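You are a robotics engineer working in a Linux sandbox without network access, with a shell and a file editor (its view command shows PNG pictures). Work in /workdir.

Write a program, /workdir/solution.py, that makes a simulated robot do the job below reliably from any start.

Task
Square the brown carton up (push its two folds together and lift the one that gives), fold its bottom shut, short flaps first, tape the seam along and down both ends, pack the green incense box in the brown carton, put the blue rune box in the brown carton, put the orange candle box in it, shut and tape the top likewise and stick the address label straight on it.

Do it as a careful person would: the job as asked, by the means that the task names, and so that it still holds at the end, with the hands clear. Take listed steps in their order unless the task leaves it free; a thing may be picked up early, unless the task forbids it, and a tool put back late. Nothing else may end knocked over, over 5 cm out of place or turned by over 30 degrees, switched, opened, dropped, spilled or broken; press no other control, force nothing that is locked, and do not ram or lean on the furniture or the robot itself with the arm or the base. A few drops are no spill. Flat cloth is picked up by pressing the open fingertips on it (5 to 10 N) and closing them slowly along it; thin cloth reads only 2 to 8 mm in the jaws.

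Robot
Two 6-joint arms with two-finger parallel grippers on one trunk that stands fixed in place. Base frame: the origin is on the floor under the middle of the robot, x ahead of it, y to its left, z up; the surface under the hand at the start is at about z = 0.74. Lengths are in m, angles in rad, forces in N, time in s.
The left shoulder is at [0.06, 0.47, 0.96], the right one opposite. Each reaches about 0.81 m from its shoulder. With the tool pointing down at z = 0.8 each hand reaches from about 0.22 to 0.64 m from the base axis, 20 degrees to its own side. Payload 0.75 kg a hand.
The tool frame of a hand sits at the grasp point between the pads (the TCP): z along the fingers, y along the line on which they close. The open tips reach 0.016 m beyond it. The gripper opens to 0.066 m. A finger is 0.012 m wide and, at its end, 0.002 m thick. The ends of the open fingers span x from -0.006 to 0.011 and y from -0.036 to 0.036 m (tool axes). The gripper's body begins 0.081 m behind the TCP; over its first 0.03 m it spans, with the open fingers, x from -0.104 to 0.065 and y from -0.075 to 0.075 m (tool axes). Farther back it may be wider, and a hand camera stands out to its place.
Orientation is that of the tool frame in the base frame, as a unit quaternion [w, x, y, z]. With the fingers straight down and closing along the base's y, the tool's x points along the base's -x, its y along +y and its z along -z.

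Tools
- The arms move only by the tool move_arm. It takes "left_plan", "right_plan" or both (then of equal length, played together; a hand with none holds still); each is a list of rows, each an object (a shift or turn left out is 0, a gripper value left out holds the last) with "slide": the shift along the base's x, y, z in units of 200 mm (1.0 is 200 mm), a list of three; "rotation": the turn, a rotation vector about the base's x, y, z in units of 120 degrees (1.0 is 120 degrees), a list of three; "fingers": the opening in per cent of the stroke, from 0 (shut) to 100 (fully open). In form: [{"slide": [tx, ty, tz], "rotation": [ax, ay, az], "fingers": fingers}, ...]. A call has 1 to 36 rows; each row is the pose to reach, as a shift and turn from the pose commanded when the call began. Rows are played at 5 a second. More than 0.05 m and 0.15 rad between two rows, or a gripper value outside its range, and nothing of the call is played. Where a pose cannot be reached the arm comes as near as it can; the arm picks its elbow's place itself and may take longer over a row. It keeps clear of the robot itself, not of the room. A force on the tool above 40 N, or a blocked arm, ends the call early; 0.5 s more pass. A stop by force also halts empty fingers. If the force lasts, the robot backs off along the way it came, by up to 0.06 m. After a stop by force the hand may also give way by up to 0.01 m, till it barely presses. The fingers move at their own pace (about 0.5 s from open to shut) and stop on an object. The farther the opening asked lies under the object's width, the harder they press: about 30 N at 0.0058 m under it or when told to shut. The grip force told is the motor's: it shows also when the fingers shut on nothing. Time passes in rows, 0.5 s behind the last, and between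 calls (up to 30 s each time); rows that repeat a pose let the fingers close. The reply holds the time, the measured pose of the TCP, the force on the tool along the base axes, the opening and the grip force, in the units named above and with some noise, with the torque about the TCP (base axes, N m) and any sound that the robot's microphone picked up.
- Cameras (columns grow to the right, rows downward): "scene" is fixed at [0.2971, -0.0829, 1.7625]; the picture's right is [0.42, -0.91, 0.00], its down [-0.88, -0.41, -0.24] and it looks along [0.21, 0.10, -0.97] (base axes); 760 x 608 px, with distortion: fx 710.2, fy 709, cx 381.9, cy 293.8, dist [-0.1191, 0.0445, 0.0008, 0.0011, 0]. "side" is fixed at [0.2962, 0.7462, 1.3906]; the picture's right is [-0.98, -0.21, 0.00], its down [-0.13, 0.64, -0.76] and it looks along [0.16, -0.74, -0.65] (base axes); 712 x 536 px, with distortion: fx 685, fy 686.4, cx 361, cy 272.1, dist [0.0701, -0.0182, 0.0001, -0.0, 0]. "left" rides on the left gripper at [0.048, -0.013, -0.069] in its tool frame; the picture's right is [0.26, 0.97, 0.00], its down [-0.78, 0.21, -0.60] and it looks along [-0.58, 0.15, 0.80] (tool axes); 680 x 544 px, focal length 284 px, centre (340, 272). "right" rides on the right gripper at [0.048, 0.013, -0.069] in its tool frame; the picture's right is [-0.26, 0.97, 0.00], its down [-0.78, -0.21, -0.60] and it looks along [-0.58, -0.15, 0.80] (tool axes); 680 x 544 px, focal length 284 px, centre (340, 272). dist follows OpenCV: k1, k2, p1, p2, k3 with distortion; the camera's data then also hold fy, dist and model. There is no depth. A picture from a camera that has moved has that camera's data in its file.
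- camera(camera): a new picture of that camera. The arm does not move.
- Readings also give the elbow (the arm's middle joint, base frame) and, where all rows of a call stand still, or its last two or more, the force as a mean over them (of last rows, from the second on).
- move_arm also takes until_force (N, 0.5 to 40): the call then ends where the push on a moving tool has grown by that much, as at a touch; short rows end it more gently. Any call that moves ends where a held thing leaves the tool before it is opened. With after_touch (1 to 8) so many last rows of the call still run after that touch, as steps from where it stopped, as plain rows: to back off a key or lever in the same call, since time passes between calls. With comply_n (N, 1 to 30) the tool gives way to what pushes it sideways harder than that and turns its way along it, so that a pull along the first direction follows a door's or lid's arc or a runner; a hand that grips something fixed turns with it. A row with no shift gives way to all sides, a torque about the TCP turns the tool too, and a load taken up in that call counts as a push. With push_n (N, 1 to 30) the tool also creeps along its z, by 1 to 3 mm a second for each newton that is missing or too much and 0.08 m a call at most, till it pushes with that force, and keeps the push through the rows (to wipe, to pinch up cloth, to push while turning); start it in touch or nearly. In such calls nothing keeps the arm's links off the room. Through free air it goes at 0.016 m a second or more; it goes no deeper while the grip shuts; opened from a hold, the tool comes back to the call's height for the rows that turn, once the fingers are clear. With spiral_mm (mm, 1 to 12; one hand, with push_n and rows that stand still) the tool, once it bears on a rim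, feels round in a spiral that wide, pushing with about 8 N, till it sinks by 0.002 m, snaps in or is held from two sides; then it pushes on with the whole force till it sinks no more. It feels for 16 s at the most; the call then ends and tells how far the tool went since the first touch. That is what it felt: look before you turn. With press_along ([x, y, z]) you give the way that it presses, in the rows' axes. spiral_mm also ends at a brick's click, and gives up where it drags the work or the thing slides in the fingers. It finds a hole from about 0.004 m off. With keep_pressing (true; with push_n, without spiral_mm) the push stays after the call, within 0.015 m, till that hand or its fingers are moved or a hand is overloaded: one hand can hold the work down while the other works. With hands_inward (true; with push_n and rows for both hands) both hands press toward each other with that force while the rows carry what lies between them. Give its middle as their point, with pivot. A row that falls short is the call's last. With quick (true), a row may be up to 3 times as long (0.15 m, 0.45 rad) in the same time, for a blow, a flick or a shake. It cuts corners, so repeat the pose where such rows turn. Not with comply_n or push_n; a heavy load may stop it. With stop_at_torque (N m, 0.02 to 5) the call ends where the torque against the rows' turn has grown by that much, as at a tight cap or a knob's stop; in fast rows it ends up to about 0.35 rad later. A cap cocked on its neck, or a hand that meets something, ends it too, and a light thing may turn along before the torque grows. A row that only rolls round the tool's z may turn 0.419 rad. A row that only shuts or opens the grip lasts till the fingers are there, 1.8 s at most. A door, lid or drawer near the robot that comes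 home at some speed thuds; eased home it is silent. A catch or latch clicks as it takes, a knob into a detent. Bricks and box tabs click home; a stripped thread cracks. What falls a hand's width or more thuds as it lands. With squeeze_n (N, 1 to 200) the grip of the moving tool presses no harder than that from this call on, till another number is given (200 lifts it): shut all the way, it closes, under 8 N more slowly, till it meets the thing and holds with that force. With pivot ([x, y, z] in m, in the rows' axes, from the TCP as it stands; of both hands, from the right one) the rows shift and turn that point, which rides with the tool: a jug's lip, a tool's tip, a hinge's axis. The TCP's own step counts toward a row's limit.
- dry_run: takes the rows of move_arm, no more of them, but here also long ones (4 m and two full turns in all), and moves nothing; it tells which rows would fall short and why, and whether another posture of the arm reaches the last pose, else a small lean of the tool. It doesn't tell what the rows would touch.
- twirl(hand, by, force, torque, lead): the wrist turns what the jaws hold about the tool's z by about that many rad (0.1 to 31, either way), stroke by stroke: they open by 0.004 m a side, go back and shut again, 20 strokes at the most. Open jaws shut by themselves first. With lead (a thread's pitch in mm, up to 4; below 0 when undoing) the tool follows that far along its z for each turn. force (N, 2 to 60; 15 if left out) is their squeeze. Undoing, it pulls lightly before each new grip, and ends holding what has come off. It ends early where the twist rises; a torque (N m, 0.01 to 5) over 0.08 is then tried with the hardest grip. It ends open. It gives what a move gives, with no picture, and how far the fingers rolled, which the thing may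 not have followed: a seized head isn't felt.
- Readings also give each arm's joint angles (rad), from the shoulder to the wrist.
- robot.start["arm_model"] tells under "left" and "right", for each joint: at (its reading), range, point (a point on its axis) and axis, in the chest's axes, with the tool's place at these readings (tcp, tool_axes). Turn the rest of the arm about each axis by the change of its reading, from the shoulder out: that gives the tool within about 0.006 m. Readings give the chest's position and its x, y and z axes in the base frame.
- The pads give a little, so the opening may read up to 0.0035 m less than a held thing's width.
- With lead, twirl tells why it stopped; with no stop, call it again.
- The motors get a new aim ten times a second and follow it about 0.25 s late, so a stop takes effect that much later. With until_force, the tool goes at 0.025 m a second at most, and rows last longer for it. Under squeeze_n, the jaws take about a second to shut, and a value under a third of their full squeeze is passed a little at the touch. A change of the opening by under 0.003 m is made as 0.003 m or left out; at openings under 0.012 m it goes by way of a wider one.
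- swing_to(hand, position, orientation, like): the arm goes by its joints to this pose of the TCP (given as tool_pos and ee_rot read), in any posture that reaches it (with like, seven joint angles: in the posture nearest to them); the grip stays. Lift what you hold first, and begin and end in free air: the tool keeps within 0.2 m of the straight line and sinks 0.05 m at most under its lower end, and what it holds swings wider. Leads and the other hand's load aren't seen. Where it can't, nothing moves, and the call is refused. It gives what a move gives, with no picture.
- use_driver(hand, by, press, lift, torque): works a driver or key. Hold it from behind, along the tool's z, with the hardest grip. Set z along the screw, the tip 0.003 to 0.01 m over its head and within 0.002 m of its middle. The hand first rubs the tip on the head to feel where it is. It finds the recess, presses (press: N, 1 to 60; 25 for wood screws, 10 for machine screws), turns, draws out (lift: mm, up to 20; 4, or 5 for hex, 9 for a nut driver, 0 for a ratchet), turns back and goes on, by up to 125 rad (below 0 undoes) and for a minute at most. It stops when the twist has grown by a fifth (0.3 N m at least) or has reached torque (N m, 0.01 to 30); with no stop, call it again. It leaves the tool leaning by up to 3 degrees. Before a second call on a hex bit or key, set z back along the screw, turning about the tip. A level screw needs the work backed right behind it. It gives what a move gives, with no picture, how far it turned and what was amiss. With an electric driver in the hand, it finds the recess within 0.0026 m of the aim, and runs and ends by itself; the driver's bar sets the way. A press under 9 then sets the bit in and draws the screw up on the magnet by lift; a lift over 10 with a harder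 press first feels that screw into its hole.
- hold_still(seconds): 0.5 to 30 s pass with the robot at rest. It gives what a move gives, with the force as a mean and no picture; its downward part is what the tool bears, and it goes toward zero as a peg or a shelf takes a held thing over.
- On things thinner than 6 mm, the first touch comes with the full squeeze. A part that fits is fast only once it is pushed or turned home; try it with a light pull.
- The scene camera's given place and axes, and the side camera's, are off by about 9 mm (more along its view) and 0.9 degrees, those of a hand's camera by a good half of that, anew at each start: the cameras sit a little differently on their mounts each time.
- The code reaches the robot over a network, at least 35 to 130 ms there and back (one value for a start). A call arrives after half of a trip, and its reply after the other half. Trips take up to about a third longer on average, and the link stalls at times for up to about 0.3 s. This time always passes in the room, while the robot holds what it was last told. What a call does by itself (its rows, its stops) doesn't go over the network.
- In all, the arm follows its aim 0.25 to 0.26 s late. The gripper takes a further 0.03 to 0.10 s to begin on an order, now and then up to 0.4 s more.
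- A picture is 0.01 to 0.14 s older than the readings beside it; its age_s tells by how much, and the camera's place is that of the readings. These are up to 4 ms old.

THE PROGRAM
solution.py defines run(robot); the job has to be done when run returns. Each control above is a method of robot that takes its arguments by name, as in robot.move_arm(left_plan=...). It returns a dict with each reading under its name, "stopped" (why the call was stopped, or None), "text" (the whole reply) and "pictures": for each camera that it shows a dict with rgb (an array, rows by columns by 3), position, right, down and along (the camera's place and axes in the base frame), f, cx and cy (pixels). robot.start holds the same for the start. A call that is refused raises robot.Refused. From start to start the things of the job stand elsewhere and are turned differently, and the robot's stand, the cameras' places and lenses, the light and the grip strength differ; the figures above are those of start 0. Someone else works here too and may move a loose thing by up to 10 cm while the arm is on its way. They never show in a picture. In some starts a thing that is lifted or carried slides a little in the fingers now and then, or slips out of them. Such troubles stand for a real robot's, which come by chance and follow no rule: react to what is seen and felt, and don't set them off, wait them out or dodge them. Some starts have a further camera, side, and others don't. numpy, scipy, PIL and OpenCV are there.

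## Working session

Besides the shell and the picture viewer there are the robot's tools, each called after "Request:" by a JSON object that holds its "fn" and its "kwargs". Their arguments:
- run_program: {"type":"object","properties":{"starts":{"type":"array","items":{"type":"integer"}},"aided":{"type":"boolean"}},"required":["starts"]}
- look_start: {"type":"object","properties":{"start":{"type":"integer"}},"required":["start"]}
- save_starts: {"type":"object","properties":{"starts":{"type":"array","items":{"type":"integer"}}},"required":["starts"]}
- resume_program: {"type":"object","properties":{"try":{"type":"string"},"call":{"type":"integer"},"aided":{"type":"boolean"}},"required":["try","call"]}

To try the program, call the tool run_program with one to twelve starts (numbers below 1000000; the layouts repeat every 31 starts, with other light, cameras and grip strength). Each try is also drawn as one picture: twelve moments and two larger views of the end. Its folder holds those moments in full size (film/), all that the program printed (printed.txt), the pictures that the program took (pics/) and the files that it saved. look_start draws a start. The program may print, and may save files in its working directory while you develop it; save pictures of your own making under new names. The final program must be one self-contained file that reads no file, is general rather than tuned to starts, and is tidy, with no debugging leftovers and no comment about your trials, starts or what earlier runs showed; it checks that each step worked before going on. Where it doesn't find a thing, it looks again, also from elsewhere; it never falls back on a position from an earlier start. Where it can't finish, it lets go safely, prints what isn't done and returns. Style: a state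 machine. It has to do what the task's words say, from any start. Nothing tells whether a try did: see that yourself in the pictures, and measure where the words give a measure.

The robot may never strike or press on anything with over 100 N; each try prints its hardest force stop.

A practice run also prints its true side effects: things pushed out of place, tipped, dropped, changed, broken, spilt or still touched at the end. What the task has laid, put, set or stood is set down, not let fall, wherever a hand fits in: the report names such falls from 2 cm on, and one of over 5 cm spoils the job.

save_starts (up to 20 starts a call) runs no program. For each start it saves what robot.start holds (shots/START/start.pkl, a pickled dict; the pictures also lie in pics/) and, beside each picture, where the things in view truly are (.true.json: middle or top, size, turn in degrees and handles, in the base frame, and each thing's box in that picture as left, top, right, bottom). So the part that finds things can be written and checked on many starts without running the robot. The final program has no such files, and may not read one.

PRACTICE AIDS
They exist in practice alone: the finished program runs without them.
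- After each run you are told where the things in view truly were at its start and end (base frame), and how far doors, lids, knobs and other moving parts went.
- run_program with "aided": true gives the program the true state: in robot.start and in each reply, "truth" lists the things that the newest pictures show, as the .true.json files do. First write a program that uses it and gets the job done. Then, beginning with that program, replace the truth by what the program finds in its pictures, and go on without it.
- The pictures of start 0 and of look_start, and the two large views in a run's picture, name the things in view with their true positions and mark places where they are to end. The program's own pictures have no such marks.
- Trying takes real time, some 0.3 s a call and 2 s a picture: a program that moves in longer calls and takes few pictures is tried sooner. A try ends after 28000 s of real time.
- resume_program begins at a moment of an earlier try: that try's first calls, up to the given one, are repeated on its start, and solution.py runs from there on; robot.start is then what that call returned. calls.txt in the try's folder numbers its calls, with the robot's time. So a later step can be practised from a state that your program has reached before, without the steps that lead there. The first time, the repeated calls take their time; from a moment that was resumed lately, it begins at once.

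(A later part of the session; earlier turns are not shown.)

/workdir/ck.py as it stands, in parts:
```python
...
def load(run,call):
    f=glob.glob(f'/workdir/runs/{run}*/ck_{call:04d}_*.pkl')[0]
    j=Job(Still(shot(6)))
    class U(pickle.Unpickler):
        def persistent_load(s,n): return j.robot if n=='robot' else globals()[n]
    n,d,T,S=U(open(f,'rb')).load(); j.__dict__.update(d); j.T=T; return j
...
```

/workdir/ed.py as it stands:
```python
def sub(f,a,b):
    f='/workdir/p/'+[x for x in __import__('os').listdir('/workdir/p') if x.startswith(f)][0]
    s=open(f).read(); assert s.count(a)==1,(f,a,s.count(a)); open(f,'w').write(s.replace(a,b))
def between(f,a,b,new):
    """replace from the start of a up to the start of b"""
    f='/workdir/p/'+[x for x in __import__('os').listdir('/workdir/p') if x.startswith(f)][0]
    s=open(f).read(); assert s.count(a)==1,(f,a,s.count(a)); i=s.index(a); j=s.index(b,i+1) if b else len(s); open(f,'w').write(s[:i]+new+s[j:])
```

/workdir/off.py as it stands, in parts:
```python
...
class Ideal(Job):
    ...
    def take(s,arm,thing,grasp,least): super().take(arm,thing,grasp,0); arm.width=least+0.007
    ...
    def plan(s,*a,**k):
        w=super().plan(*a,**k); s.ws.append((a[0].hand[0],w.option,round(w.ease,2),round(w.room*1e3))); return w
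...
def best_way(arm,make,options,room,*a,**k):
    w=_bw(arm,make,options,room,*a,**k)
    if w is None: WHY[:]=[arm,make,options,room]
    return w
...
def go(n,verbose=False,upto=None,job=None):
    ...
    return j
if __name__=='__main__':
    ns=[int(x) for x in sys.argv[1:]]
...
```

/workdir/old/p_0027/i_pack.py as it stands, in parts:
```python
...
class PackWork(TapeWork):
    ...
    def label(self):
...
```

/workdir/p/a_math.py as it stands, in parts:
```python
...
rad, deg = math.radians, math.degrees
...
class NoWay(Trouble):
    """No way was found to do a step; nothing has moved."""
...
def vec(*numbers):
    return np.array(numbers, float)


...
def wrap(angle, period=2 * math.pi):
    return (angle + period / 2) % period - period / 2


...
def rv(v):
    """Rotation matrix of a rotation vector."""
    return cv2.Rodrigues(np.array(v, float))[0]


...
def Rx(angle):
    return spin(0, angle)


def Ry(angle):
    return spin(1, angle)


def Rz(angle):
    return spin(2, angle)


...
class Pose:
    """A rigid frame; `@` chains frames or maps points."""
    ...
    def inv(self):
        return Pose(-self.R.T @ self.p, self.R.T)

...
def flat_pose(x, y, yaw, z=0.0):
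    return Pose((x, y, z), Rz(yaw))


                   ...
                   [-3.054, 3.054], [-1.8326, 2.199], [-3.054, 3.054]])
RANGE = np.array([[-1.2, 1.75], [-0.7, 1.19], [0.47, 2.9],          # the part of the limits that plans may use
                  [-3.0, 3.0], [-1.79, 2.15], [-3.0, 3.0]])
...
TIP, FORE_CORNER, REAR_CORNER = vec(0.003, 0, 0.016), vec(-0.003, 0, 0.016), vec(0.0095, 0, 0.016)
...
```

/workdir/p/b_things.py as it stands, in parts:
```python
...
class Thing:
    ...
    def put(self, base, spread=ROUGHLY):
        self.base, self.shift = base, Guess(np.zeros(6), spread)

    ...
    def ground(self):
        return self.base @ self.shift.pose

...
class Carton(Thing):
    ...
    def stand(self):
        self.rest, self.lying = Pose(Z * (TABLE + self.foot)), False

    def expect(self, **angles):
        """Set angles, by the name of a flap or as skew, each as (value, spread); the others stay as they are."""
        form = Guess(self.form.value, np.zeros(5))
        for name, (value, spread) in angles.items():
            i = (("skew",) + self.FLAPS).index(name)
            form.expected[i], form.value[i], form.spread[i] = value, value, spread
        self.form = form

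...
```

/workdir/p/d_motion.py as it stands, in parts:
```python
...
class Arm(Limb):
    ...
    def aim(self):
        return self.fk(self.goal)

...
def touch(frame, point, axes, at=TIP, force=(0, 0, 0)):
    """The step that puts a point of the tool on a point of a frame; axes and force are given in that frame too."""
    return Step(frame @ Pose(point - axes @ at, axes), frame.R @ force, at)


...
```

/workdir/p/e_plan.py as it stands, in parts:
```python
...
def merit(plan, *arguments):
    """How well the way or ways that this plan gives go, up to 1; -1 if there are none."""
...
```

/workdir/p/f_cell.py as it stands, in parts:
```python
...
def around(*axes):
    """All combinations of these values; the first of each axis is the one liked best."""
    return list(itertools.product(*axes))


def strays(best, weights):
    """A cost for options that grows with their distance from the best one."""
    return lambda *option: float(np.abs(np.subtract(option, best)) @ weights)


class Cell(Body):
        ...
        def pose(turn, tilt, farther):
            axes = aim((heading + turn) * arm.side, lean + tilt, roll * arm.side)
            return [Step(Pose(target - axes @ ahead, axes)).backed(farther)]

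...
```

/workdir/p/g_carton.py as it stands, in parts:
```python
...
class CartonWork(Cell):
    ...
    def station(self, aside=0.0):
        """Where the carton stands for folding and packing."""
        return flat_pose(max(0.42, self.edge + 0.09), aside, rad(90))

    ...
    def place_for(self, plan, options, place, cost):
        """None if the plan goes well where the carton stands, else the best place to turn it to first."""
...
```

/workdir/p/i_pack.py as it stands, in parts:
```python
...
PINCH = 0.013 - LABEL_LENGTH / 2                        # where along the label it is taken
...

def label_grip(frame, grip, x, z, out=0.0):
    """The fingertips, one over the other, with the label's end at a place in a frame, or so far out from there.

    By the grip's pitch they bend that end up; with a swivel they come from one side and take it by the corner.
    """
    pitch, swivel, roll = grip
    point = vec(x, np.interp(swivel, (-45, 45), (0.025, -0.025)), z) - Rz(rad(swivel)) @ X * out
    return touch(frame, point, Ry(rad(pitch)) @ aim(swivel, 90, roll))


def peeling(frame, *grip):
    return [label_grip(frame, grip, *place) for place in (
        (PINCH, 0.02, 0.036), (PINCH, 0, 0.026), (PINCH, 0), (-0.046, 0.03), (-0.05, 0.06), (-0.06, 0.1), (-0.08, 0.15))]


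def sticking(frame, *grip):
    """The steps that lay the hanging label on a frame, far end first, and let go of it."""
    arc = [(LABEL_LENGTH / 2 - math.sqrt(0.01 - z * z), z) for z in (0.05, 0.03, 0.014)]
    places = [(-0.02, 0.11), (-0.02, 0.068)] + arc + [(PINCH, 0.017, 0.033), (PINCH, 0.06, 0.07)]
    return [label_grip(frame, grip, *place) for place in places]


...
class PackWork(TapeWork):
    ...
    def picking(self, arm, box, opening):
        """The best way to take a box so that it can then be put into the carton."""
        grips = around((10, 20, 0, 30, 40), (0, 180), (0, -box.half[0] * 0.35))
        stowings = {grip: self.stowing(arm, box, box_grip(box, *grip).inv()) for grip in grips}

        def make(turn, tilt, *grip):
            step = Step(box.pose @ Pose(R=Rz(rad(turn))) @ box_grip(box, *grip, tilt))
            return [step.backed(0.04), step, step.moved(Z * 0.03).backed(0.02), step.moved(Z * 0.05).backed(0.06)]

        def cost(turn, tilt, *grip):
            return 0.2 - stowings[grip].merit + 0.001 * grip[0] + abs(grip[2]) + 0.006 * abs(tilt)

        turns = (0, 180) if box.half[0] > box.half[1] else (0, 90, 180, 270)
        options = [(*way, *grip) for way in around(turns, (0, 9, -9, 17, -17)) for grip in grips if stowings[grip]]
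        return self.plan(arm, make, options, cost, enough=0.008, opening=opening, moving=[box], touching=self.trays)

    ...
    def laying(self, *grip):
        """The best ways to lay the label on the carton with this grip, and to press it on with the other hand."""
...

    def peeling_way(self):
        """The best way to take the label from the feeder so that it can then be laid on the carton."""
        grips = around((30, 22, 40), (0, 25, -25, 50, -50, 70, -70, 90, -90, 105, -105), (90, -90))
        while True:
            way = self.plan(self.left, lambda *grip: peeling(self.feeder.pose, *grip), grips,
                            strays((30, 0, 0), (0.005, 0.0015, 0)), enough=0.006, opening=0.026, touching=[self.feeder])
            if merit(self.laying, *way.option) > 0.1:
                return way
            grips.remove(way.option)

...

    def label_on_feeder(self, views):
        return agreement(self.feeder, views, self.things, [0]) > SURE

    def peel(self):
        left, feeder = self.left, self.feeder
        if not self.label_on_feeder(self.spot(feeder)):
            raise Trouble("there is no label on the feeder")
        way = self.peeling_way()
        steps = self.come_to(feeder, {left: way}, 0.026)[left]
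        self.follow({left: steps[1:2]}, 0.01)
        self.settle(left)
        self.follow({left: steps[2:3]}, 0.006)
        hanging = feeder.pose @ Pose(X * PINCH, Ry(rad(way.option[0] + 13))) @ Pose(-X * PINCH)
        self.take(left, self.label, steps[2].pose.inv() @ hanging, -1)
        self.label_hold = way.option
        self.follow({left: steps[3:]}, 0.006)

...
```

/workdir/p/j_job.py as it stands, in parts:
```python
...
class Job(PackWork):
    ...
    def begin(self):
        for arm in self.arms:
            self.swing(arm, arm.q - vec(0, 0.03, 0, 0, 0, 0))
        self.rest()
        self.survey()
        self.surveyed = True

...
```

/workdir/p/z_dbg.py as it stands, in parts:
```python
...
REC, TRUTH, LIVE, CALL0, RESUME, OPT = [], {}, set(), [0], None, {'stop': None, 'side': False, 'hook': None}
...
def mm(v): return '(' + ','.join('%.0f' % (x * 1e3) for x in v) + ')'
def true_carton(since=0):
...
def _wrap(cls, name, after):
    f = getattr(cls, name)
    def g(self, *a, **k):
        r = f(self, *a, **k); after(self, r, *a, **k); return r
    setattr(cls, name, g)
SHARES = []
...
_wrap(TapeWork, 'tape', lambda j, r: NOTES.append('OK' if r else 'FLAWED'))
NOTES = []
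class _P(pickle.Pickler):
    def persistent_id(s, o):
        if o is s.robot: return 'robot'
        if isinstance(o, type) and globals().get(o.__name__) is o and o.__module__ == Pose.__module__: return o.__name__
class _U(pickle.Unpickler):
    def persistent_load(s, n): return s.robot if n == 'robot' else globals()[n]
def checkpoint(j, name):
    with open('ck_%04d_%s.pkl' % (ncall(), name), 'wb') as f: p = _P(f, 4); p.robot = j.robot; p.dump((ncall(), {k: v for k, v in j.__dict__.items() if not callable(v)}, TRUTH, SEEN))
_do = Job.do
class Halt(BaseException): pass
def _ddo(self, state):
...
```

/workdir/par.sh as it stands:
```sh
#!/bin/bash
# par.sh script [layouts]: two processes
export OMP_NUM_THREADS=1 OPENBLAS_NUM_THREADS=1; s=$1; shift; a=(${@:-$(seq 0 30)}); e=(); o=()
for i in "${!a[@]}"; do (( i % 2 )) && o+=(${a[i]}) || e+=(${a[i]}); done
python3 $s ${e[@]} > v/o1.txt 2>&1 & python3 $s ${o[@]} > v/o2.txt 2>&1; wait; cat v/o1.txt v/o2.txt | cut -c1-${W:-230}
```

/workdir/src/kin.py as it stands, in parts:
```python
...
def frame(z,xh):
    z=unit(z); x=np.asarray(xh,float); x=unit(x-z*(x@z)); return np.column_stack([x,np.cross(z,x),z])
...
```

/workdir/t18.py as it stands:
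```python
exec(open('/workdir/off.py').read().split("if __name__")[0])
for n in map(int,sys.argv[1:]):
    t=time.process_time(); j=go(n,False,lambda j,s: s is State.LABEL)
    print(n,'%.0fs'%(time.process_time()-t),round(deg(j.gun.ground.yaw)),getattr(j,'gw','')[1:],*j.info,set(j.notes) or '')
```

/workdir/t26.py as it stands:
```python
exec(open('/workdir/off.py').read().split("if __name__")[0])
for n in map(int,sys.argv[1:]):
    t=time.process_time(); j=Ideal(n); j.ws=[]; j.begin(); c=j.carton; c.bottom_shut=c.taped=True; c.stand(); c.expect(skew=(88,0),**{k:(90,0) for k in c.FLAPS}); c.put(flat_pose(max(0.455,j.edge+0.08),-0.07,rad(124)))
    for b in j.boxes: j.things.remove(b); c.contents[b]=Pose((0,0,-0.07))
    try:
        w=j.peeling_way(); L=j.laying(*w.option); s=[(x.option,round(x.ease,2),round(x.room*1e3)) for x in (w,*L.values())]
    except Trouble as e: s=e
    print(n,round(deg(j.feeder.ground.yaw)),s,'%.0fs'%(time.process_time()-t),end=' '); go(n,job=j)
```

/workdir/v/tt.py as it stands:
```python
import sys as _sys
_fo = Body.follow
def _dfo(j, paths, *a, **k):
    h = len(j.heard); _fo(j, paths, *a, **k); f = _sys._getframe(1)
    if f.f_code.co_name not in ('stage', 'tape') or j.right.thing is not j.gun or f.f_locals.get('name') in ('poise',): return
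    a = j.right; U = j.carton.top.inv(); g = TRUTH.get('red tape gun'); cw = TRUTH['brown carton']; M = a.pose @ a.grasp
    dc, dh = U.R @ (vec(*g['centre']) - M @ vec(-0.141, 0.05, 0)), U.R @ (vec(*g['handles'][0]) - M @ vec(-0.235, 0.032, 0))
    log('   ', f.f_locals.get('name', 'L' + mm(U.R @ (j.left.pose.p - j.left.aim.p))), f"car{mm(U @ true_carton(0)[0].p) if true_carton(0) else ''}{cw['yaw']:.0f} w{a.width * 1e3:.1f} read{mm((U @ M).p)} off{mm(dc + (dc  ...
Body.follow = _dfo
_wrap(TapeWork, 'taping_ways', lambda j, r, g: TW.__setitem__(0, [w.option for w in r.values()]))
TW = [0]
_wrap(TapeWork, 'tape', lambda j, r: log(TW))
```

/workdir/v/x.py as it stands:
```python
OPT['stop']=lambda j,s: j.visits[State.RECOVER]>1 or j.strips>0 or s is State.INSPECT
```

```bash
cd /workdir && export OMP_NUM_THREADS=1 OPENBLAS_NUM_THREADS=1; cat > t27.py <<'E'
exec(open('/workdir/off.py').read().split("if __name__")[0])
SW=(0,25,-25,50,-50,70,-70,90,-90,105,-105,120,-120)
for n in (7,19,21,24):
    j=Ideal(n); j.ws=[]; j.begin(); c=j.carton; c.bottom_shut=c.taped=True; c.stand(); c.expect(skew=(88,0),**{k:(90,0) for k in c.FLAPS}); c.put(flat_pose(max(0.455,j.edge+0.08),-0.07,rad(124)))
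    for b in j.boxes: j.things.remove(b)
    out=[]
    for g in around((30,15),SW,(90,-90)):
        try: w=j.plan(j.left,lambda *g: peeling(j.feeder.pose,*g),[g],opening=0.026,touching=[j.feeder]); out.append((g,round(w.ease,2),round(w.room*1e3)))
        except Trouble: pass
    print(n,out)
for pl in [(0.455,-0.07,124),(0.42,0,90),(0.42,0,60),(0.42,0,120),(0.42,0,150),(0.42,0.04,90)]:
    c.put(flat_pose(pl[0],pl[1],rad(pl[2]))); out=[]
    for g in around((30,),SW,(90,-90)):
        try: w=j.laying(*g)['lay']; out.append(f'{g[1]}/{g[2]}:{w.option}{w.ease:.2f}/{w.room*1e3:.0f}')
        except Trouble: pass
    print(pl,*out)
E
python3 t27.py
```

```text
7 [((30, 90, 90), 0.08, 13), ((30, 90, -90), 0.08, 16), ((15, 90, 90), 0.08, 7), ((15, 90, -90), 0.07, 9)]
19 []
21 [((30, 70, 90), 0.1, 32), ((30, 70, -90), 0.09, 35), ((30, 90, 90), 0.17, 13), ((30, 90, -90), 0.17, 16), ((15, 70, 90), 0.03, 17), ((15, 70, -90), 0.01, 19), ((15, 90, 90), 0.17, 7), ((15, 90, -90), 0.17, 9)]
24 [((30, 70, 90), 0.06, 30), ((30, 70, -90), 0.05, 31), ((30, 90, 90), 0.14, 13), ((30, 90, -90), 0.14, 16), ((15, 90, 90), 0.14, 7), ((15, 90, -90), 0.13, 9)]
(0.455, -0.07, 124) 25/90:(180, -1)0.33/11 25/-90:(180, -1)0.32/12 -25/90:(180, 1)0.41/12 -25/-90:(180, 1)0.42/11 50/90:(180, 1)0.20/18 50/-90:(180, 1)0.22/17 -50/90:(180, -1)0.14/17 -50/-90:(180, -1)0.10/18
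(0.42, 0, 90) 0/90:(180, 1)0.54/18 0/-90:(180, 1)0.55/18 25/90:(180, -1)0.08/11 25/-90:(180, -1)0.09/12 -25/90:(180, 1)0.36/12 -25/-90:(180, 1)0.37/11 50/90:(180, 1)0.43/17 50/-90:(180, 1)0.42/17 70/-90:(180, 1)0.30/24
(0.42, 0, 60) 0/90:(180, 1)0.32/18 0/-90:(180, 1)0.36/18 25/90:(180, 1)0.48/13 25/-90:(180, 1)0.62/12 50/90:(180, 1)0.35/18 50/-90:(180, 1)0.35/17 -50/90:(0, 1)0.22/8 -50/-90:(0, 1)0.21/6 70/90:(180, 1)0.40/20 70/-90:(180, 1)0.40/24
(0.42, 0, 120) 0/90:(180, -1)0.03/18 0/-90:(180, -1)0.04/18 25/90:(180, 1)0.36/13 25/-90:(180, -1)0.24/12 -25/90:(180, 1)0.54/12 -25/-90:(180, 1)0.55/11 50/90:(180, 1)0.23/8 50/-90:(180, 1)0.23/10 -50/90:(180, -1)0.29/17 -50/-90:(180, -1)0.28/18
(0.42, 0, 150) 0/90:(180, 1)0.35/18 0/-90:(180, -1)0.24/18 25/90:(180, -1)0.34/11 25/-90:(180, -1)0.34/12 -25/90:(180, -1)0.06/12 -25/-90:(180, -1)0.07/13 50/-90:(180, -1)0.09/1 -50/90:(180, -1)0.61/17 -50/-90:(180, -1)0.60/18 -70/90:(180, -1)0.40/24 -70/-90:(180, -1)0.40/25 -90/90:(180, -1)0.05/16 -90/-90:(180, -1)0.15/17
(0.42, 0.04, 90) 0/90:(180, 1)0.60/18 0/-90:(180, 1)0.61/18 25/90:(180, -1)0.15/11 25/-90:(180, -1)0.16/12 -25/90:(180, 1)0.32/12 -25/-90:(180, 1)0.43/11 50/90:(180, 1)0.38/17 50/-90:(180, 1)0.37/17 70/-90:(180, 1)0.31/24 -70/90:(0, 1)0.09/24
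```

```bash
cd /workdir && export OMP_NUM_THREADS=1 OPENBLAS_NUM_THREADS=1; python3 - <<'E'
from ed import *
between('i','def label_grip(','def sticking(','''def label_grip(frame, grip, x, z, out=0.0):
    """The fingertips, one over the other, with the label's end at a place in a frame, or so far out from there.

    By the grip's pitch they bend that end up; with a swivel they come from one side and take it by the corner.
    """
    pitch, swivel, roll = grip
    corner = vec(np.interp(abs(swivel), (25, 90), (0, -0.005)), np.interp(swivel, (-45, 45), (0.025, -0.025)), 0)
    return touch(frame, vec(x, 0, z) + corner - Rz(rad(swivel)) @ X * out, Ry(rad(pitch)) @ aim(swivel, 90, roll))


def peeling(frame, bank, *grip):
    """The steps that take the label from its place. Where the reach is short, the hand is raised by a bank angle."""
    side = Pose(-Y * math.copysign(0.025, grip[1]))
    steps = [label_grip(frame, grip, *place) for place in (
        (PINCH, 0.02, 0.036), (PINCH, 0, 0.026), (PINCH, 0), (-0.046, 0.03), (-0.05, 0.06), (-0.06, 0.1), (-0.08, 0.15))]
    tilt = rv(frame.R @ X * -math.copysign(rad(bank), grip[1]))
    return [touch(Pose(), step.pose @ TIP, tilt @ step.pose.R) for step in steps]


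''')
sub('i','''    side = Pose(-Y * math.copysign(0.025, grip[1]))
''','')
between('i','    def peeling_way(self):','    def label_on_feeder(','''    def peelings(self):
        """For each grip that can take the label from the feeder, the best way; the best of these first."""
        room, ways = self.room(self.left, 0.026, [self.feeder], [self.carton]), []
        for grip in around((30, 22), (0, 25, -25, 50, -50, 70, -70, 90, -90, 100, -100), (90, -90)):
            ways.append(best_way(self.left, lambda *option: peeling(self.feeder.pose, *option),
                                 [(bank, *grip) for bank in (0, 10, 20) if abs(grip[1]) > 60 or not bank], room,
                                 strays((0, 30, 0, 0), (0.008, 0.005, 0.0015, 0)), enough=0.006))
        return sorted(filter(None, ways), key=lambda way: -way.merit)

    def labelling(self, peelings):
        """The first of these ways to take the label with which it can then be laid on the carton."""
        room = self.room(self.left, 0.026, [self.feeder])
        for peel in peelings:
            if room(peel.postures).min() > 0.002 and merit(self.laying, *peel.option[1:]) > 0.3:
                return {"peel": peel, **self.laying(*peel.option[1:])}
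        raise NoWay("the label cannot be brought to the carton")

    def labelling_place(self):
        def place(ahead, aside, turn):
            return flat_pose(self.station().p[0] + ahead, aside, rad(turn))

        plan = partial(self.labelling, self.peelings())
        return None if merit(plan) > 0 else self.place_for(
            plan, around((0, 0.04), (0, -0.04, -0.08), (90, 120, 60, 150, 165, 45)), place, strays((0, 0, 120), (2, 1, 0.002)))

''')
sub('i','''        way = self.peeling_way()
''','''        way = self.labelling(self.peelings())["peel"]
''')
sub('i','''        hanging = feeder.pose @ Pose(X * PINCH, Ry(rad(way.option[0] + 13))) @ Pose(-X * PINCH)
        self.take(left, self.label, steps[2].pose.inv() @ hanging, -1)
        self.label_hold = way.option
''','''        self.label_hold = grip = way.option[1:]
        hanging = Pose(X * PINCH, Ry(rad(grip[0] + 13))) @ Pose(-X * PINCH)
        self.take(left, self.label, label_grip(Pose(), grip, PINCH, 0).pose.inv() @ hanging, -1)
''')
E
python3 - <<'E'
s=open('/workdir/t26.py').read()
s=s[:s.index('    try:')]+'''    for k in range(3):
        t=time.process_time()
        try:
            p=j.labelling_place()
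            if p is not None: print('turn',p.p[:2],round(deg(p.yaw)),round(merit(j.turning_ways,p),2),'%.0fs'%(time.process_time()-t),end=' '); c.put(p); continue
            s=[(x.option,round(x.ease,2),round(x.room*1e3)) for x in j.labelling(j.peelings()).values()]
        except Trouble as e: s=e
        break
    print(n,round(deg(j.feeder.ground.yaw)),s,end=' '); go(n,job=j)
'''
open('/workdir/t26.py','w').write(s)
E
./par.sh t26.py 7 19 21 24 9 12 2 6 15 16
```

```text
turn [0.42 0.  ] 165 0.98 3s 7 171 [((10, 30, 90, 90), 0.17, 28), ((0, -1), 0.11, 10), ((180, 45), 0.2, 32)] 7 DONE 3 0s set()
turn [0.42 0.  ] 90 0.96 2s 21 178 [((10, 30, 70, -90), 0.16, 40), ((180, 1), 0.3, 24), ((180, 45), 0.45, 32)] 21 DONE 3 0s set()
9 88 [((0, 30, -25, 90), 0.33, 38), ((180, 1), 0.41, 12), ((180, 45), 0.4, 32)] 9 DONE 3 0s set()
2 1 [((0, 30, 25, 90), 0.62, 38), ((180, -1), 0.33, 11), ((150, 45), 0.47, 28)] 2 DONE 3 0s set()
15 -95 [((0, 30, 25, -90), 0.58, 38), ((180, -1), 0.32, 12), ((150, 45), 0.47, 28)] 15 DONE 3 0s set()
turn [ 0.435 -0.08 ] 165 0.96 2s 19 162 [((20, 30, -100, -90), 0.04, 26), ((180, -1), 0.07, 22), ((120, 45), 0.39, 23)] 19 DONE 3 0s set()
turn [0.46 0.  ] 120 1.0 3s 24 174 [((10, 30, 70, 90), 0.14, 39), ((180, 1), 0.21, 25), ((180, 45), 0.31, 32)] 24 DONE 3 0s set()
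12 -92 [((0, 30, -25, -90), 0.25, 38), ((180, 1), 0.42, 11), ((180, 45), 0.4, 32)] 12 DONE 3 0s set()
6 9 [((0, 30, 25, 90), 0.4, 38), ((180, -1), 0.33, 11), ((150, 45), 0.47, 28)] 6 DONE 3 0s set()
16 94 [((0, 30, -25, 90), 0.47, 38), ((180, 1), 0.41, 12), ((180, 45), 0.4, 32)] 16 DONE 3 0s set()
```

```bash
cd /workdir && export OMP_NUM_THREADS=1 OPENBLAS_NUM_THREADS=1; timeout 500 python3 off.py 5 | cut -c1-220 | tail -14; python3 - <<'E'
import pickle,numpy as np
for n in (5,):
    e,x,y,yaw,ok,P,_=pickle.load(open(f'/workdir/v/lay{n}.pkl','rb'))
    for k,f in P.items(): print(k,np.round(f[:2],3),round(np.degrees(f[2])),end=' | ')
E
```

```text
PUT_GUN 0.5s [('gun', (0, 0, 25, 0, 79), 0.2, 17)] []
INSPECT_TAPE 0.0s [] []
TURN 0.1s [('l', (12, 45), 0.35, 40), ('r', (0, 27), 0.34, 40)] []
TIP_OVER 0.2s [('l', (50, 12), 0.32, 20), ('r', (50, 15), 0.32, 15), ('l', (50, 12), 0.32, 20), ('r', (50, 15), 0.32, 15)] []
STAND 0.7s [('l', (25, -0.015), 0.31, 28), ('r', (25, -0.015), 0.3, 28)] []
SPREAD 0.0s [('l', (20, 40), 0.27, 40), ('r', (0, 40), 0.24, 40)] []
SPREAD 0.1s [('l', (0, 5), 0.6, 40), ('r', (-20, 15), 0.63, 15)] []
PICK 5.3s [('l', (0, 0, 30, 0, 0), 0.55, 23)] []
STOW 0.3s [] []
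5 FAIL 18 PICK the right arm has no way to do this ['pick:88', 'picking:83', 'plan:62', 'plan:62']
   (180, 17, 10, 0, np.float64(-0.014875)) bend 1 ease -0.01 at 1.0/4 hi1 room 7 at 1.0 ball -7 vs orange [ 0.63 -0.44  0.77] 7
   (180, 17, 10, 0, np.float64(-0.014875)) bend -1 ease -0.01 at 1.0/4 hi1 room 7 at 1.0 ball -7 vs orange [ 0.63 -0.44  0.77] 7
   (180, 17, 10, 180, np.float64(-0.014875)) bend 1 ease -0.01 at 1.0/4 hi1 room 8 at 1.0 ball -6 vs orange [ 0.63 -0.44  0.77] 8
   (180, 17, 10, 180, np.float64(-0.014875)) bend -1 ease -0.01 at 1.0/4 hi1 room 8 at 1.0 ball -6 vs orange [ 0.63 -0.44  0.77] 8
green incense box [0.415 0.385] -87 | blue rune box [ 0.721 -0.392] 105 | orange candle box [ 0.633 -0.441] 116 | label feeder [0.55  0.385] 0 | tape gun [ 0.398 -0.307] -151 | brown carton [0.481 0.077] 90 | order board [0.515 0.385] -90 | tape gun board [ 0.563 -0.341] 110 | 
```

```bash
cd /workdir && export OMP_NUM_THREADS=1 OPENBLAS_NUM_THREADS=1; python3 - <<'E'
from ed import *
sub('i','(0, 9, -9, 17, -17))','(0, 9, -9, 16, -16, 21, -21))')
sub('a','[-0.7, 1.19]','[-0.7, 1.2]')
sub('z','''NOTES = []
''','''NOTES = []
def rel(j, name, pose):
    t, c = TRUTH.get(name), true_carton(3)
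    if not t or not c or name not in LIVE: return name[:5] + '?'
    P = c[0] @ Pose(R=Rx(math.pi)); return f"{name[:5]}{mm(P.inv() @ vec(*t['centre']))}{wrap(t['yaw'] - deg(P.yaw), 90):.0f}"
_wrap(PackWork, 'stow', lambda j, r, a: NOTES.append('tr%.2f ' % SHARES[-1] + ' '.join(rel(j, b.name, None) for b in list(j.carton.contents)[-1:])))
_wrap(PackWork, 'label_is_on', lambda j, r: NOTES.append(f"{r} tr{SHARES[-1]:.2f} " + rel(j, 'address label', None) + ' M%.1f' % deg(wrap(j.label.pose.yaw - j.carton.ground.yaw, math.pi))))
_wrap(PackWork, 'stick', lambda j, r: NOTES.append(f"tr{SHARES[-1]:.2f} {j.label_hold}"))
_wrap(TapeWork, 'take', lambda j, r, a, *k: NOTES.append('w%.1f' % (a.width * 1e3)))
_wrap(TapeWork, 'put_gun_back', lambda j, r: NOTES.append('tr%.2f' % SHARES[-1]))
''')
E
sed -i 's/State.LABEL/State.PEEL/' t18.py
echo "OPT['stop']=lambda j,s: j.visits[State.RECOVER]>4 or j.visits[s]>{State.TURN:8,State.PICK:5,State.STOW:5,State.TAPE:6}.get(s,4)" > v/x.py; ./mk.sh v/tt.py v/x.py; ./par.sh off.py 5 19
```

```text
SURVEY 0.0s [] []
LINE_UP 0.1s [('l', (-40, 20), 0.33, 40), ('r', (-40, 20), 0.35, 40)] []
SQUARE 0.1s [('l', (25, -0.015), 0.29, 28), ('r', (25, -0.015), 0.27, 28), ('l', (), 0.42, 20), ('r', (), 0.49, 13)] []
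STAND 0.6s [('l', (25, -0.015), 0.29, 28), ('r', (25, -0.015), 0.29, 28)] []
SHORT_FLAPS 0.1s [('l', (0,), 0.51, 40), ('r', (0,), 0.49, 40)] []
LONG_FLAPS 0.1s [('r', (60,), 0.55, 40), ('l', (0, 0), 0.31, 40), ('l', (175, 48), 0.32, 40), ('r', (-25, 40), 0.22, 40)] []
TURN 0.1s [('l', (12, 45), 0.36, 40), ('r', (0, 27), 0.34, 40)] []
TAKE_GUN 0.0s [('gun', (0, 0, 25, 0, 79), 0.2, 17)] []
TAPE 0.2s [('l', (45,), 0.2, 40), ('l', (0.02, 135, 58), 0.31, 18), ('l', (45,), 0.2, 40), ('l', (0.02, 135, 58), 0.31, 18)] []
PUT_GUN 0.5s [('gun', (0, 0, 25, 0, 79), 0.2, 17)] []
INSPECT_TAPE 0.0s [] []
TURN 0.1s [('l', (12, 45), 0.36, 40), ('r', (0, 27), 0.34, 40)] []
TIP_OVER 0.2s [('l', (50, 12), 0.33, 20), ('r', (50, 15), 0.33, 15), ('l', (50, 12), 0.33, 20), ('r', (50, 15), 0.33, 15)] []
STAND 0.7s [('l', (25, -0.015), 0.31, 28), ('r', (25, -0.015), 0.3, 28)] []
SPREAD 0.1s [('l', (20, 40), 0.28, 40), ('r', (0, 40), 0.24, 40)] []
SPREAD 0.1s [('l', (0, 5), 0.61, 40), ('r', (-20, 15), 0.64, 15)] []
PICK 5.2s [('l', (0, 0, 30, 0, 0), 0.55, 23)] []
STOW 0.3s [] []
PICK 4.3s [('r', (180, 21, 10, 180, np.float64(-0.014875)), 0.1, 3)] []
STOW 0.2s [] []
PICK 1.2s [('r', (270, 0, 20, 0, 0), 0.44, 40)] []
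STOW 0.0s [] []
SHORT_FLAPS 0.1s [('l', (0,), 0.51, 40), ('r', (0,), 0.48, 40)] []
LONG_FLAPS 0.1s [('r', (60,), 0.34, 40), ('l', (0, 0), 0.35, 40), ('l', (175, 48), 0.18, 40), ('r', (-10, 50), 0.25, 40)] []
TURN 0.1s [('l', (12, 45), 0.25, 40), ('r', (0, 55), 0.33, 25)] []
TAKE_GUN 0.0s [('gun', (0, 0, 25, 0, 79), 0.2, 40)] []
TAPE 0.5s [('l', (35,), 0.28, 39), ('l', (0.02, 135, 58), 0.26, 18), ('l', (35,), 0.28, 39), ('l', (0.02, 135, 58), 0.26, 18)] []
PUT_GUN 0.1s [('gun', (0, 0, 25, 0, 79), 0.2, 40)] []
INSPECT_TAPE 0.0s [] []
PEEL 0.2s [('r', (150, 45), 0.45, 28), ('r', (150, 45), 0.45, 28)] []
STICK 0.0s [('r', (180, 45), 0.38, 32)] []
INSPECT_LABEL 0.0s [] []
5 DONE 32 36s set()
SURVEY 0.0s [] []
LINE_UP 0.1s [('l', (-40, 20), 0.3, 40), ('r', (-40, 20), 0.33, 40)] []
SQUARE 0.2s [('l', (25, 0), 0.29, 26), ('r', (25, -0.015), 0.13, 28), ('l', (), 0.37, 19), ('r', (), 0.51, 23)] []
STAND 0.7s [('l', (25, 0), 0.29, 26), ('r', (25, 0), 0.29, 26)] []
SHORT_FLAPS 0.1s [('l', (0,), 0.54, 40), ('r', (0,), 0.52, 40)] []
LONG_FLAPS 0.1s [('r', (60,), 0.51, 40), ('l', (0, 0), 0.18, 40), ('l', (175, 48), 0.16, 40), ('r', (-25, 40), 0.25, 40)] []
TURN 0.1s [('l', (12, 45), 0.3, 40), ('r', (0, 27), 0.35, 40)] []
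TAKE_GUN 1.4s [('gun', (1, 15, 25, 90, 79), 0.13, 16)] []
TAPE 0.3s [('l', (45,), 0.2, 40), ('l', (0.02, 135, 58), 0.31, 18), ('l', (45,), 0.2, 40), ('l', (0.02, 135, 58), 0.31, 18)] []
PUT_GUN 2.0s [('gun', (0, 15, 25, 90, 79), 0.13, 17)] []
INSPECT_TAPE 0.0s [] []
TURN 0.1s [('l', (12, 45), 0.3, 40), ('r', (0, 27), 0.35, 40)] []
TIP_OVER 0.2s [('l', (65, 15), 0.38, 16), ('r', (50, 12), 0.33, 33), ('l', (65, 15), 0.38, 16), ('r', (50, 12), 0.33, 33)] []
STAND 0.7s [('l', (25, -0.015), 0.31, 28), ('r', (25, -0.015), 0.3, 28)] []
SPREAD 0.0s [('l', (20, 40), 0.22, 40), ('r', (0, 40), 0.27, 40)] []
SPREAD 0.1s [('l', (0, 5), 0.55, 40), ('r', (-20, 15), 0.6, 15)] []
PICK 5.2s [('l', (180, 9, 20, 0, 0), 0.01, 7)] []
STOW 0.3s [] []
PICK 4.8s [('r', (0, 0, 0, 180, np.float64(-0.014875)), 0.58, 18)] []
STOW 0.1s [] []
PICK 1.1s [('r', (90, 0, 20, 0, np.float64(-0.009625)), 0.28, 31)] []
STOW 0.0s [] []
SHORT_FLAPS 0.1s [('l', (0,), 0.54, 40), ('r', (0,), 0.51, 40)] []
LONG_FLAPS 0.1s [('r', (60,), 0.34, 40), ('l', (0, 0), 0.31, 40), ('l', (190, 48), 0.29, 40), ('r', (-10, 50), 0.28, 40)] []
TURN 0.1s [('l', (12, 45), 0.19, 40), ('r', (0, 55), 0.31, 40)] []
TAKE_GUN 1.4s [('gun', (1, 15, 25, 90, 79), 0.13, 40)] []
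TAPE 0.5s [('l', (35,), 0.32, 39), ('l', (0.02, 135, 58), 0.21, 18), ('l', (35,), 0.32, 39), ('l', (0.02, 135, 58), 0.21, 18)] []
PUT_GUN 1.8s [('gun', (0, 15, 25, 90, 79), 0.13, 40)] []
INSPECT_TAPE 0.0s [] []
TURN 0.0s [('l', (0, 27), 0.29, 40), ('r', (0, 45), 0.24, 40)] []
PEEL 0.1s [('r', (120, 45), 0.4, 23), ('r', (120, 45), 0.4, 23)] []
STICK 0.1s [('r', (120, 45), 0.4, 23)] []
INSPECT_LABEL 0.0s [] []
19 DONE 33 40s set()
```

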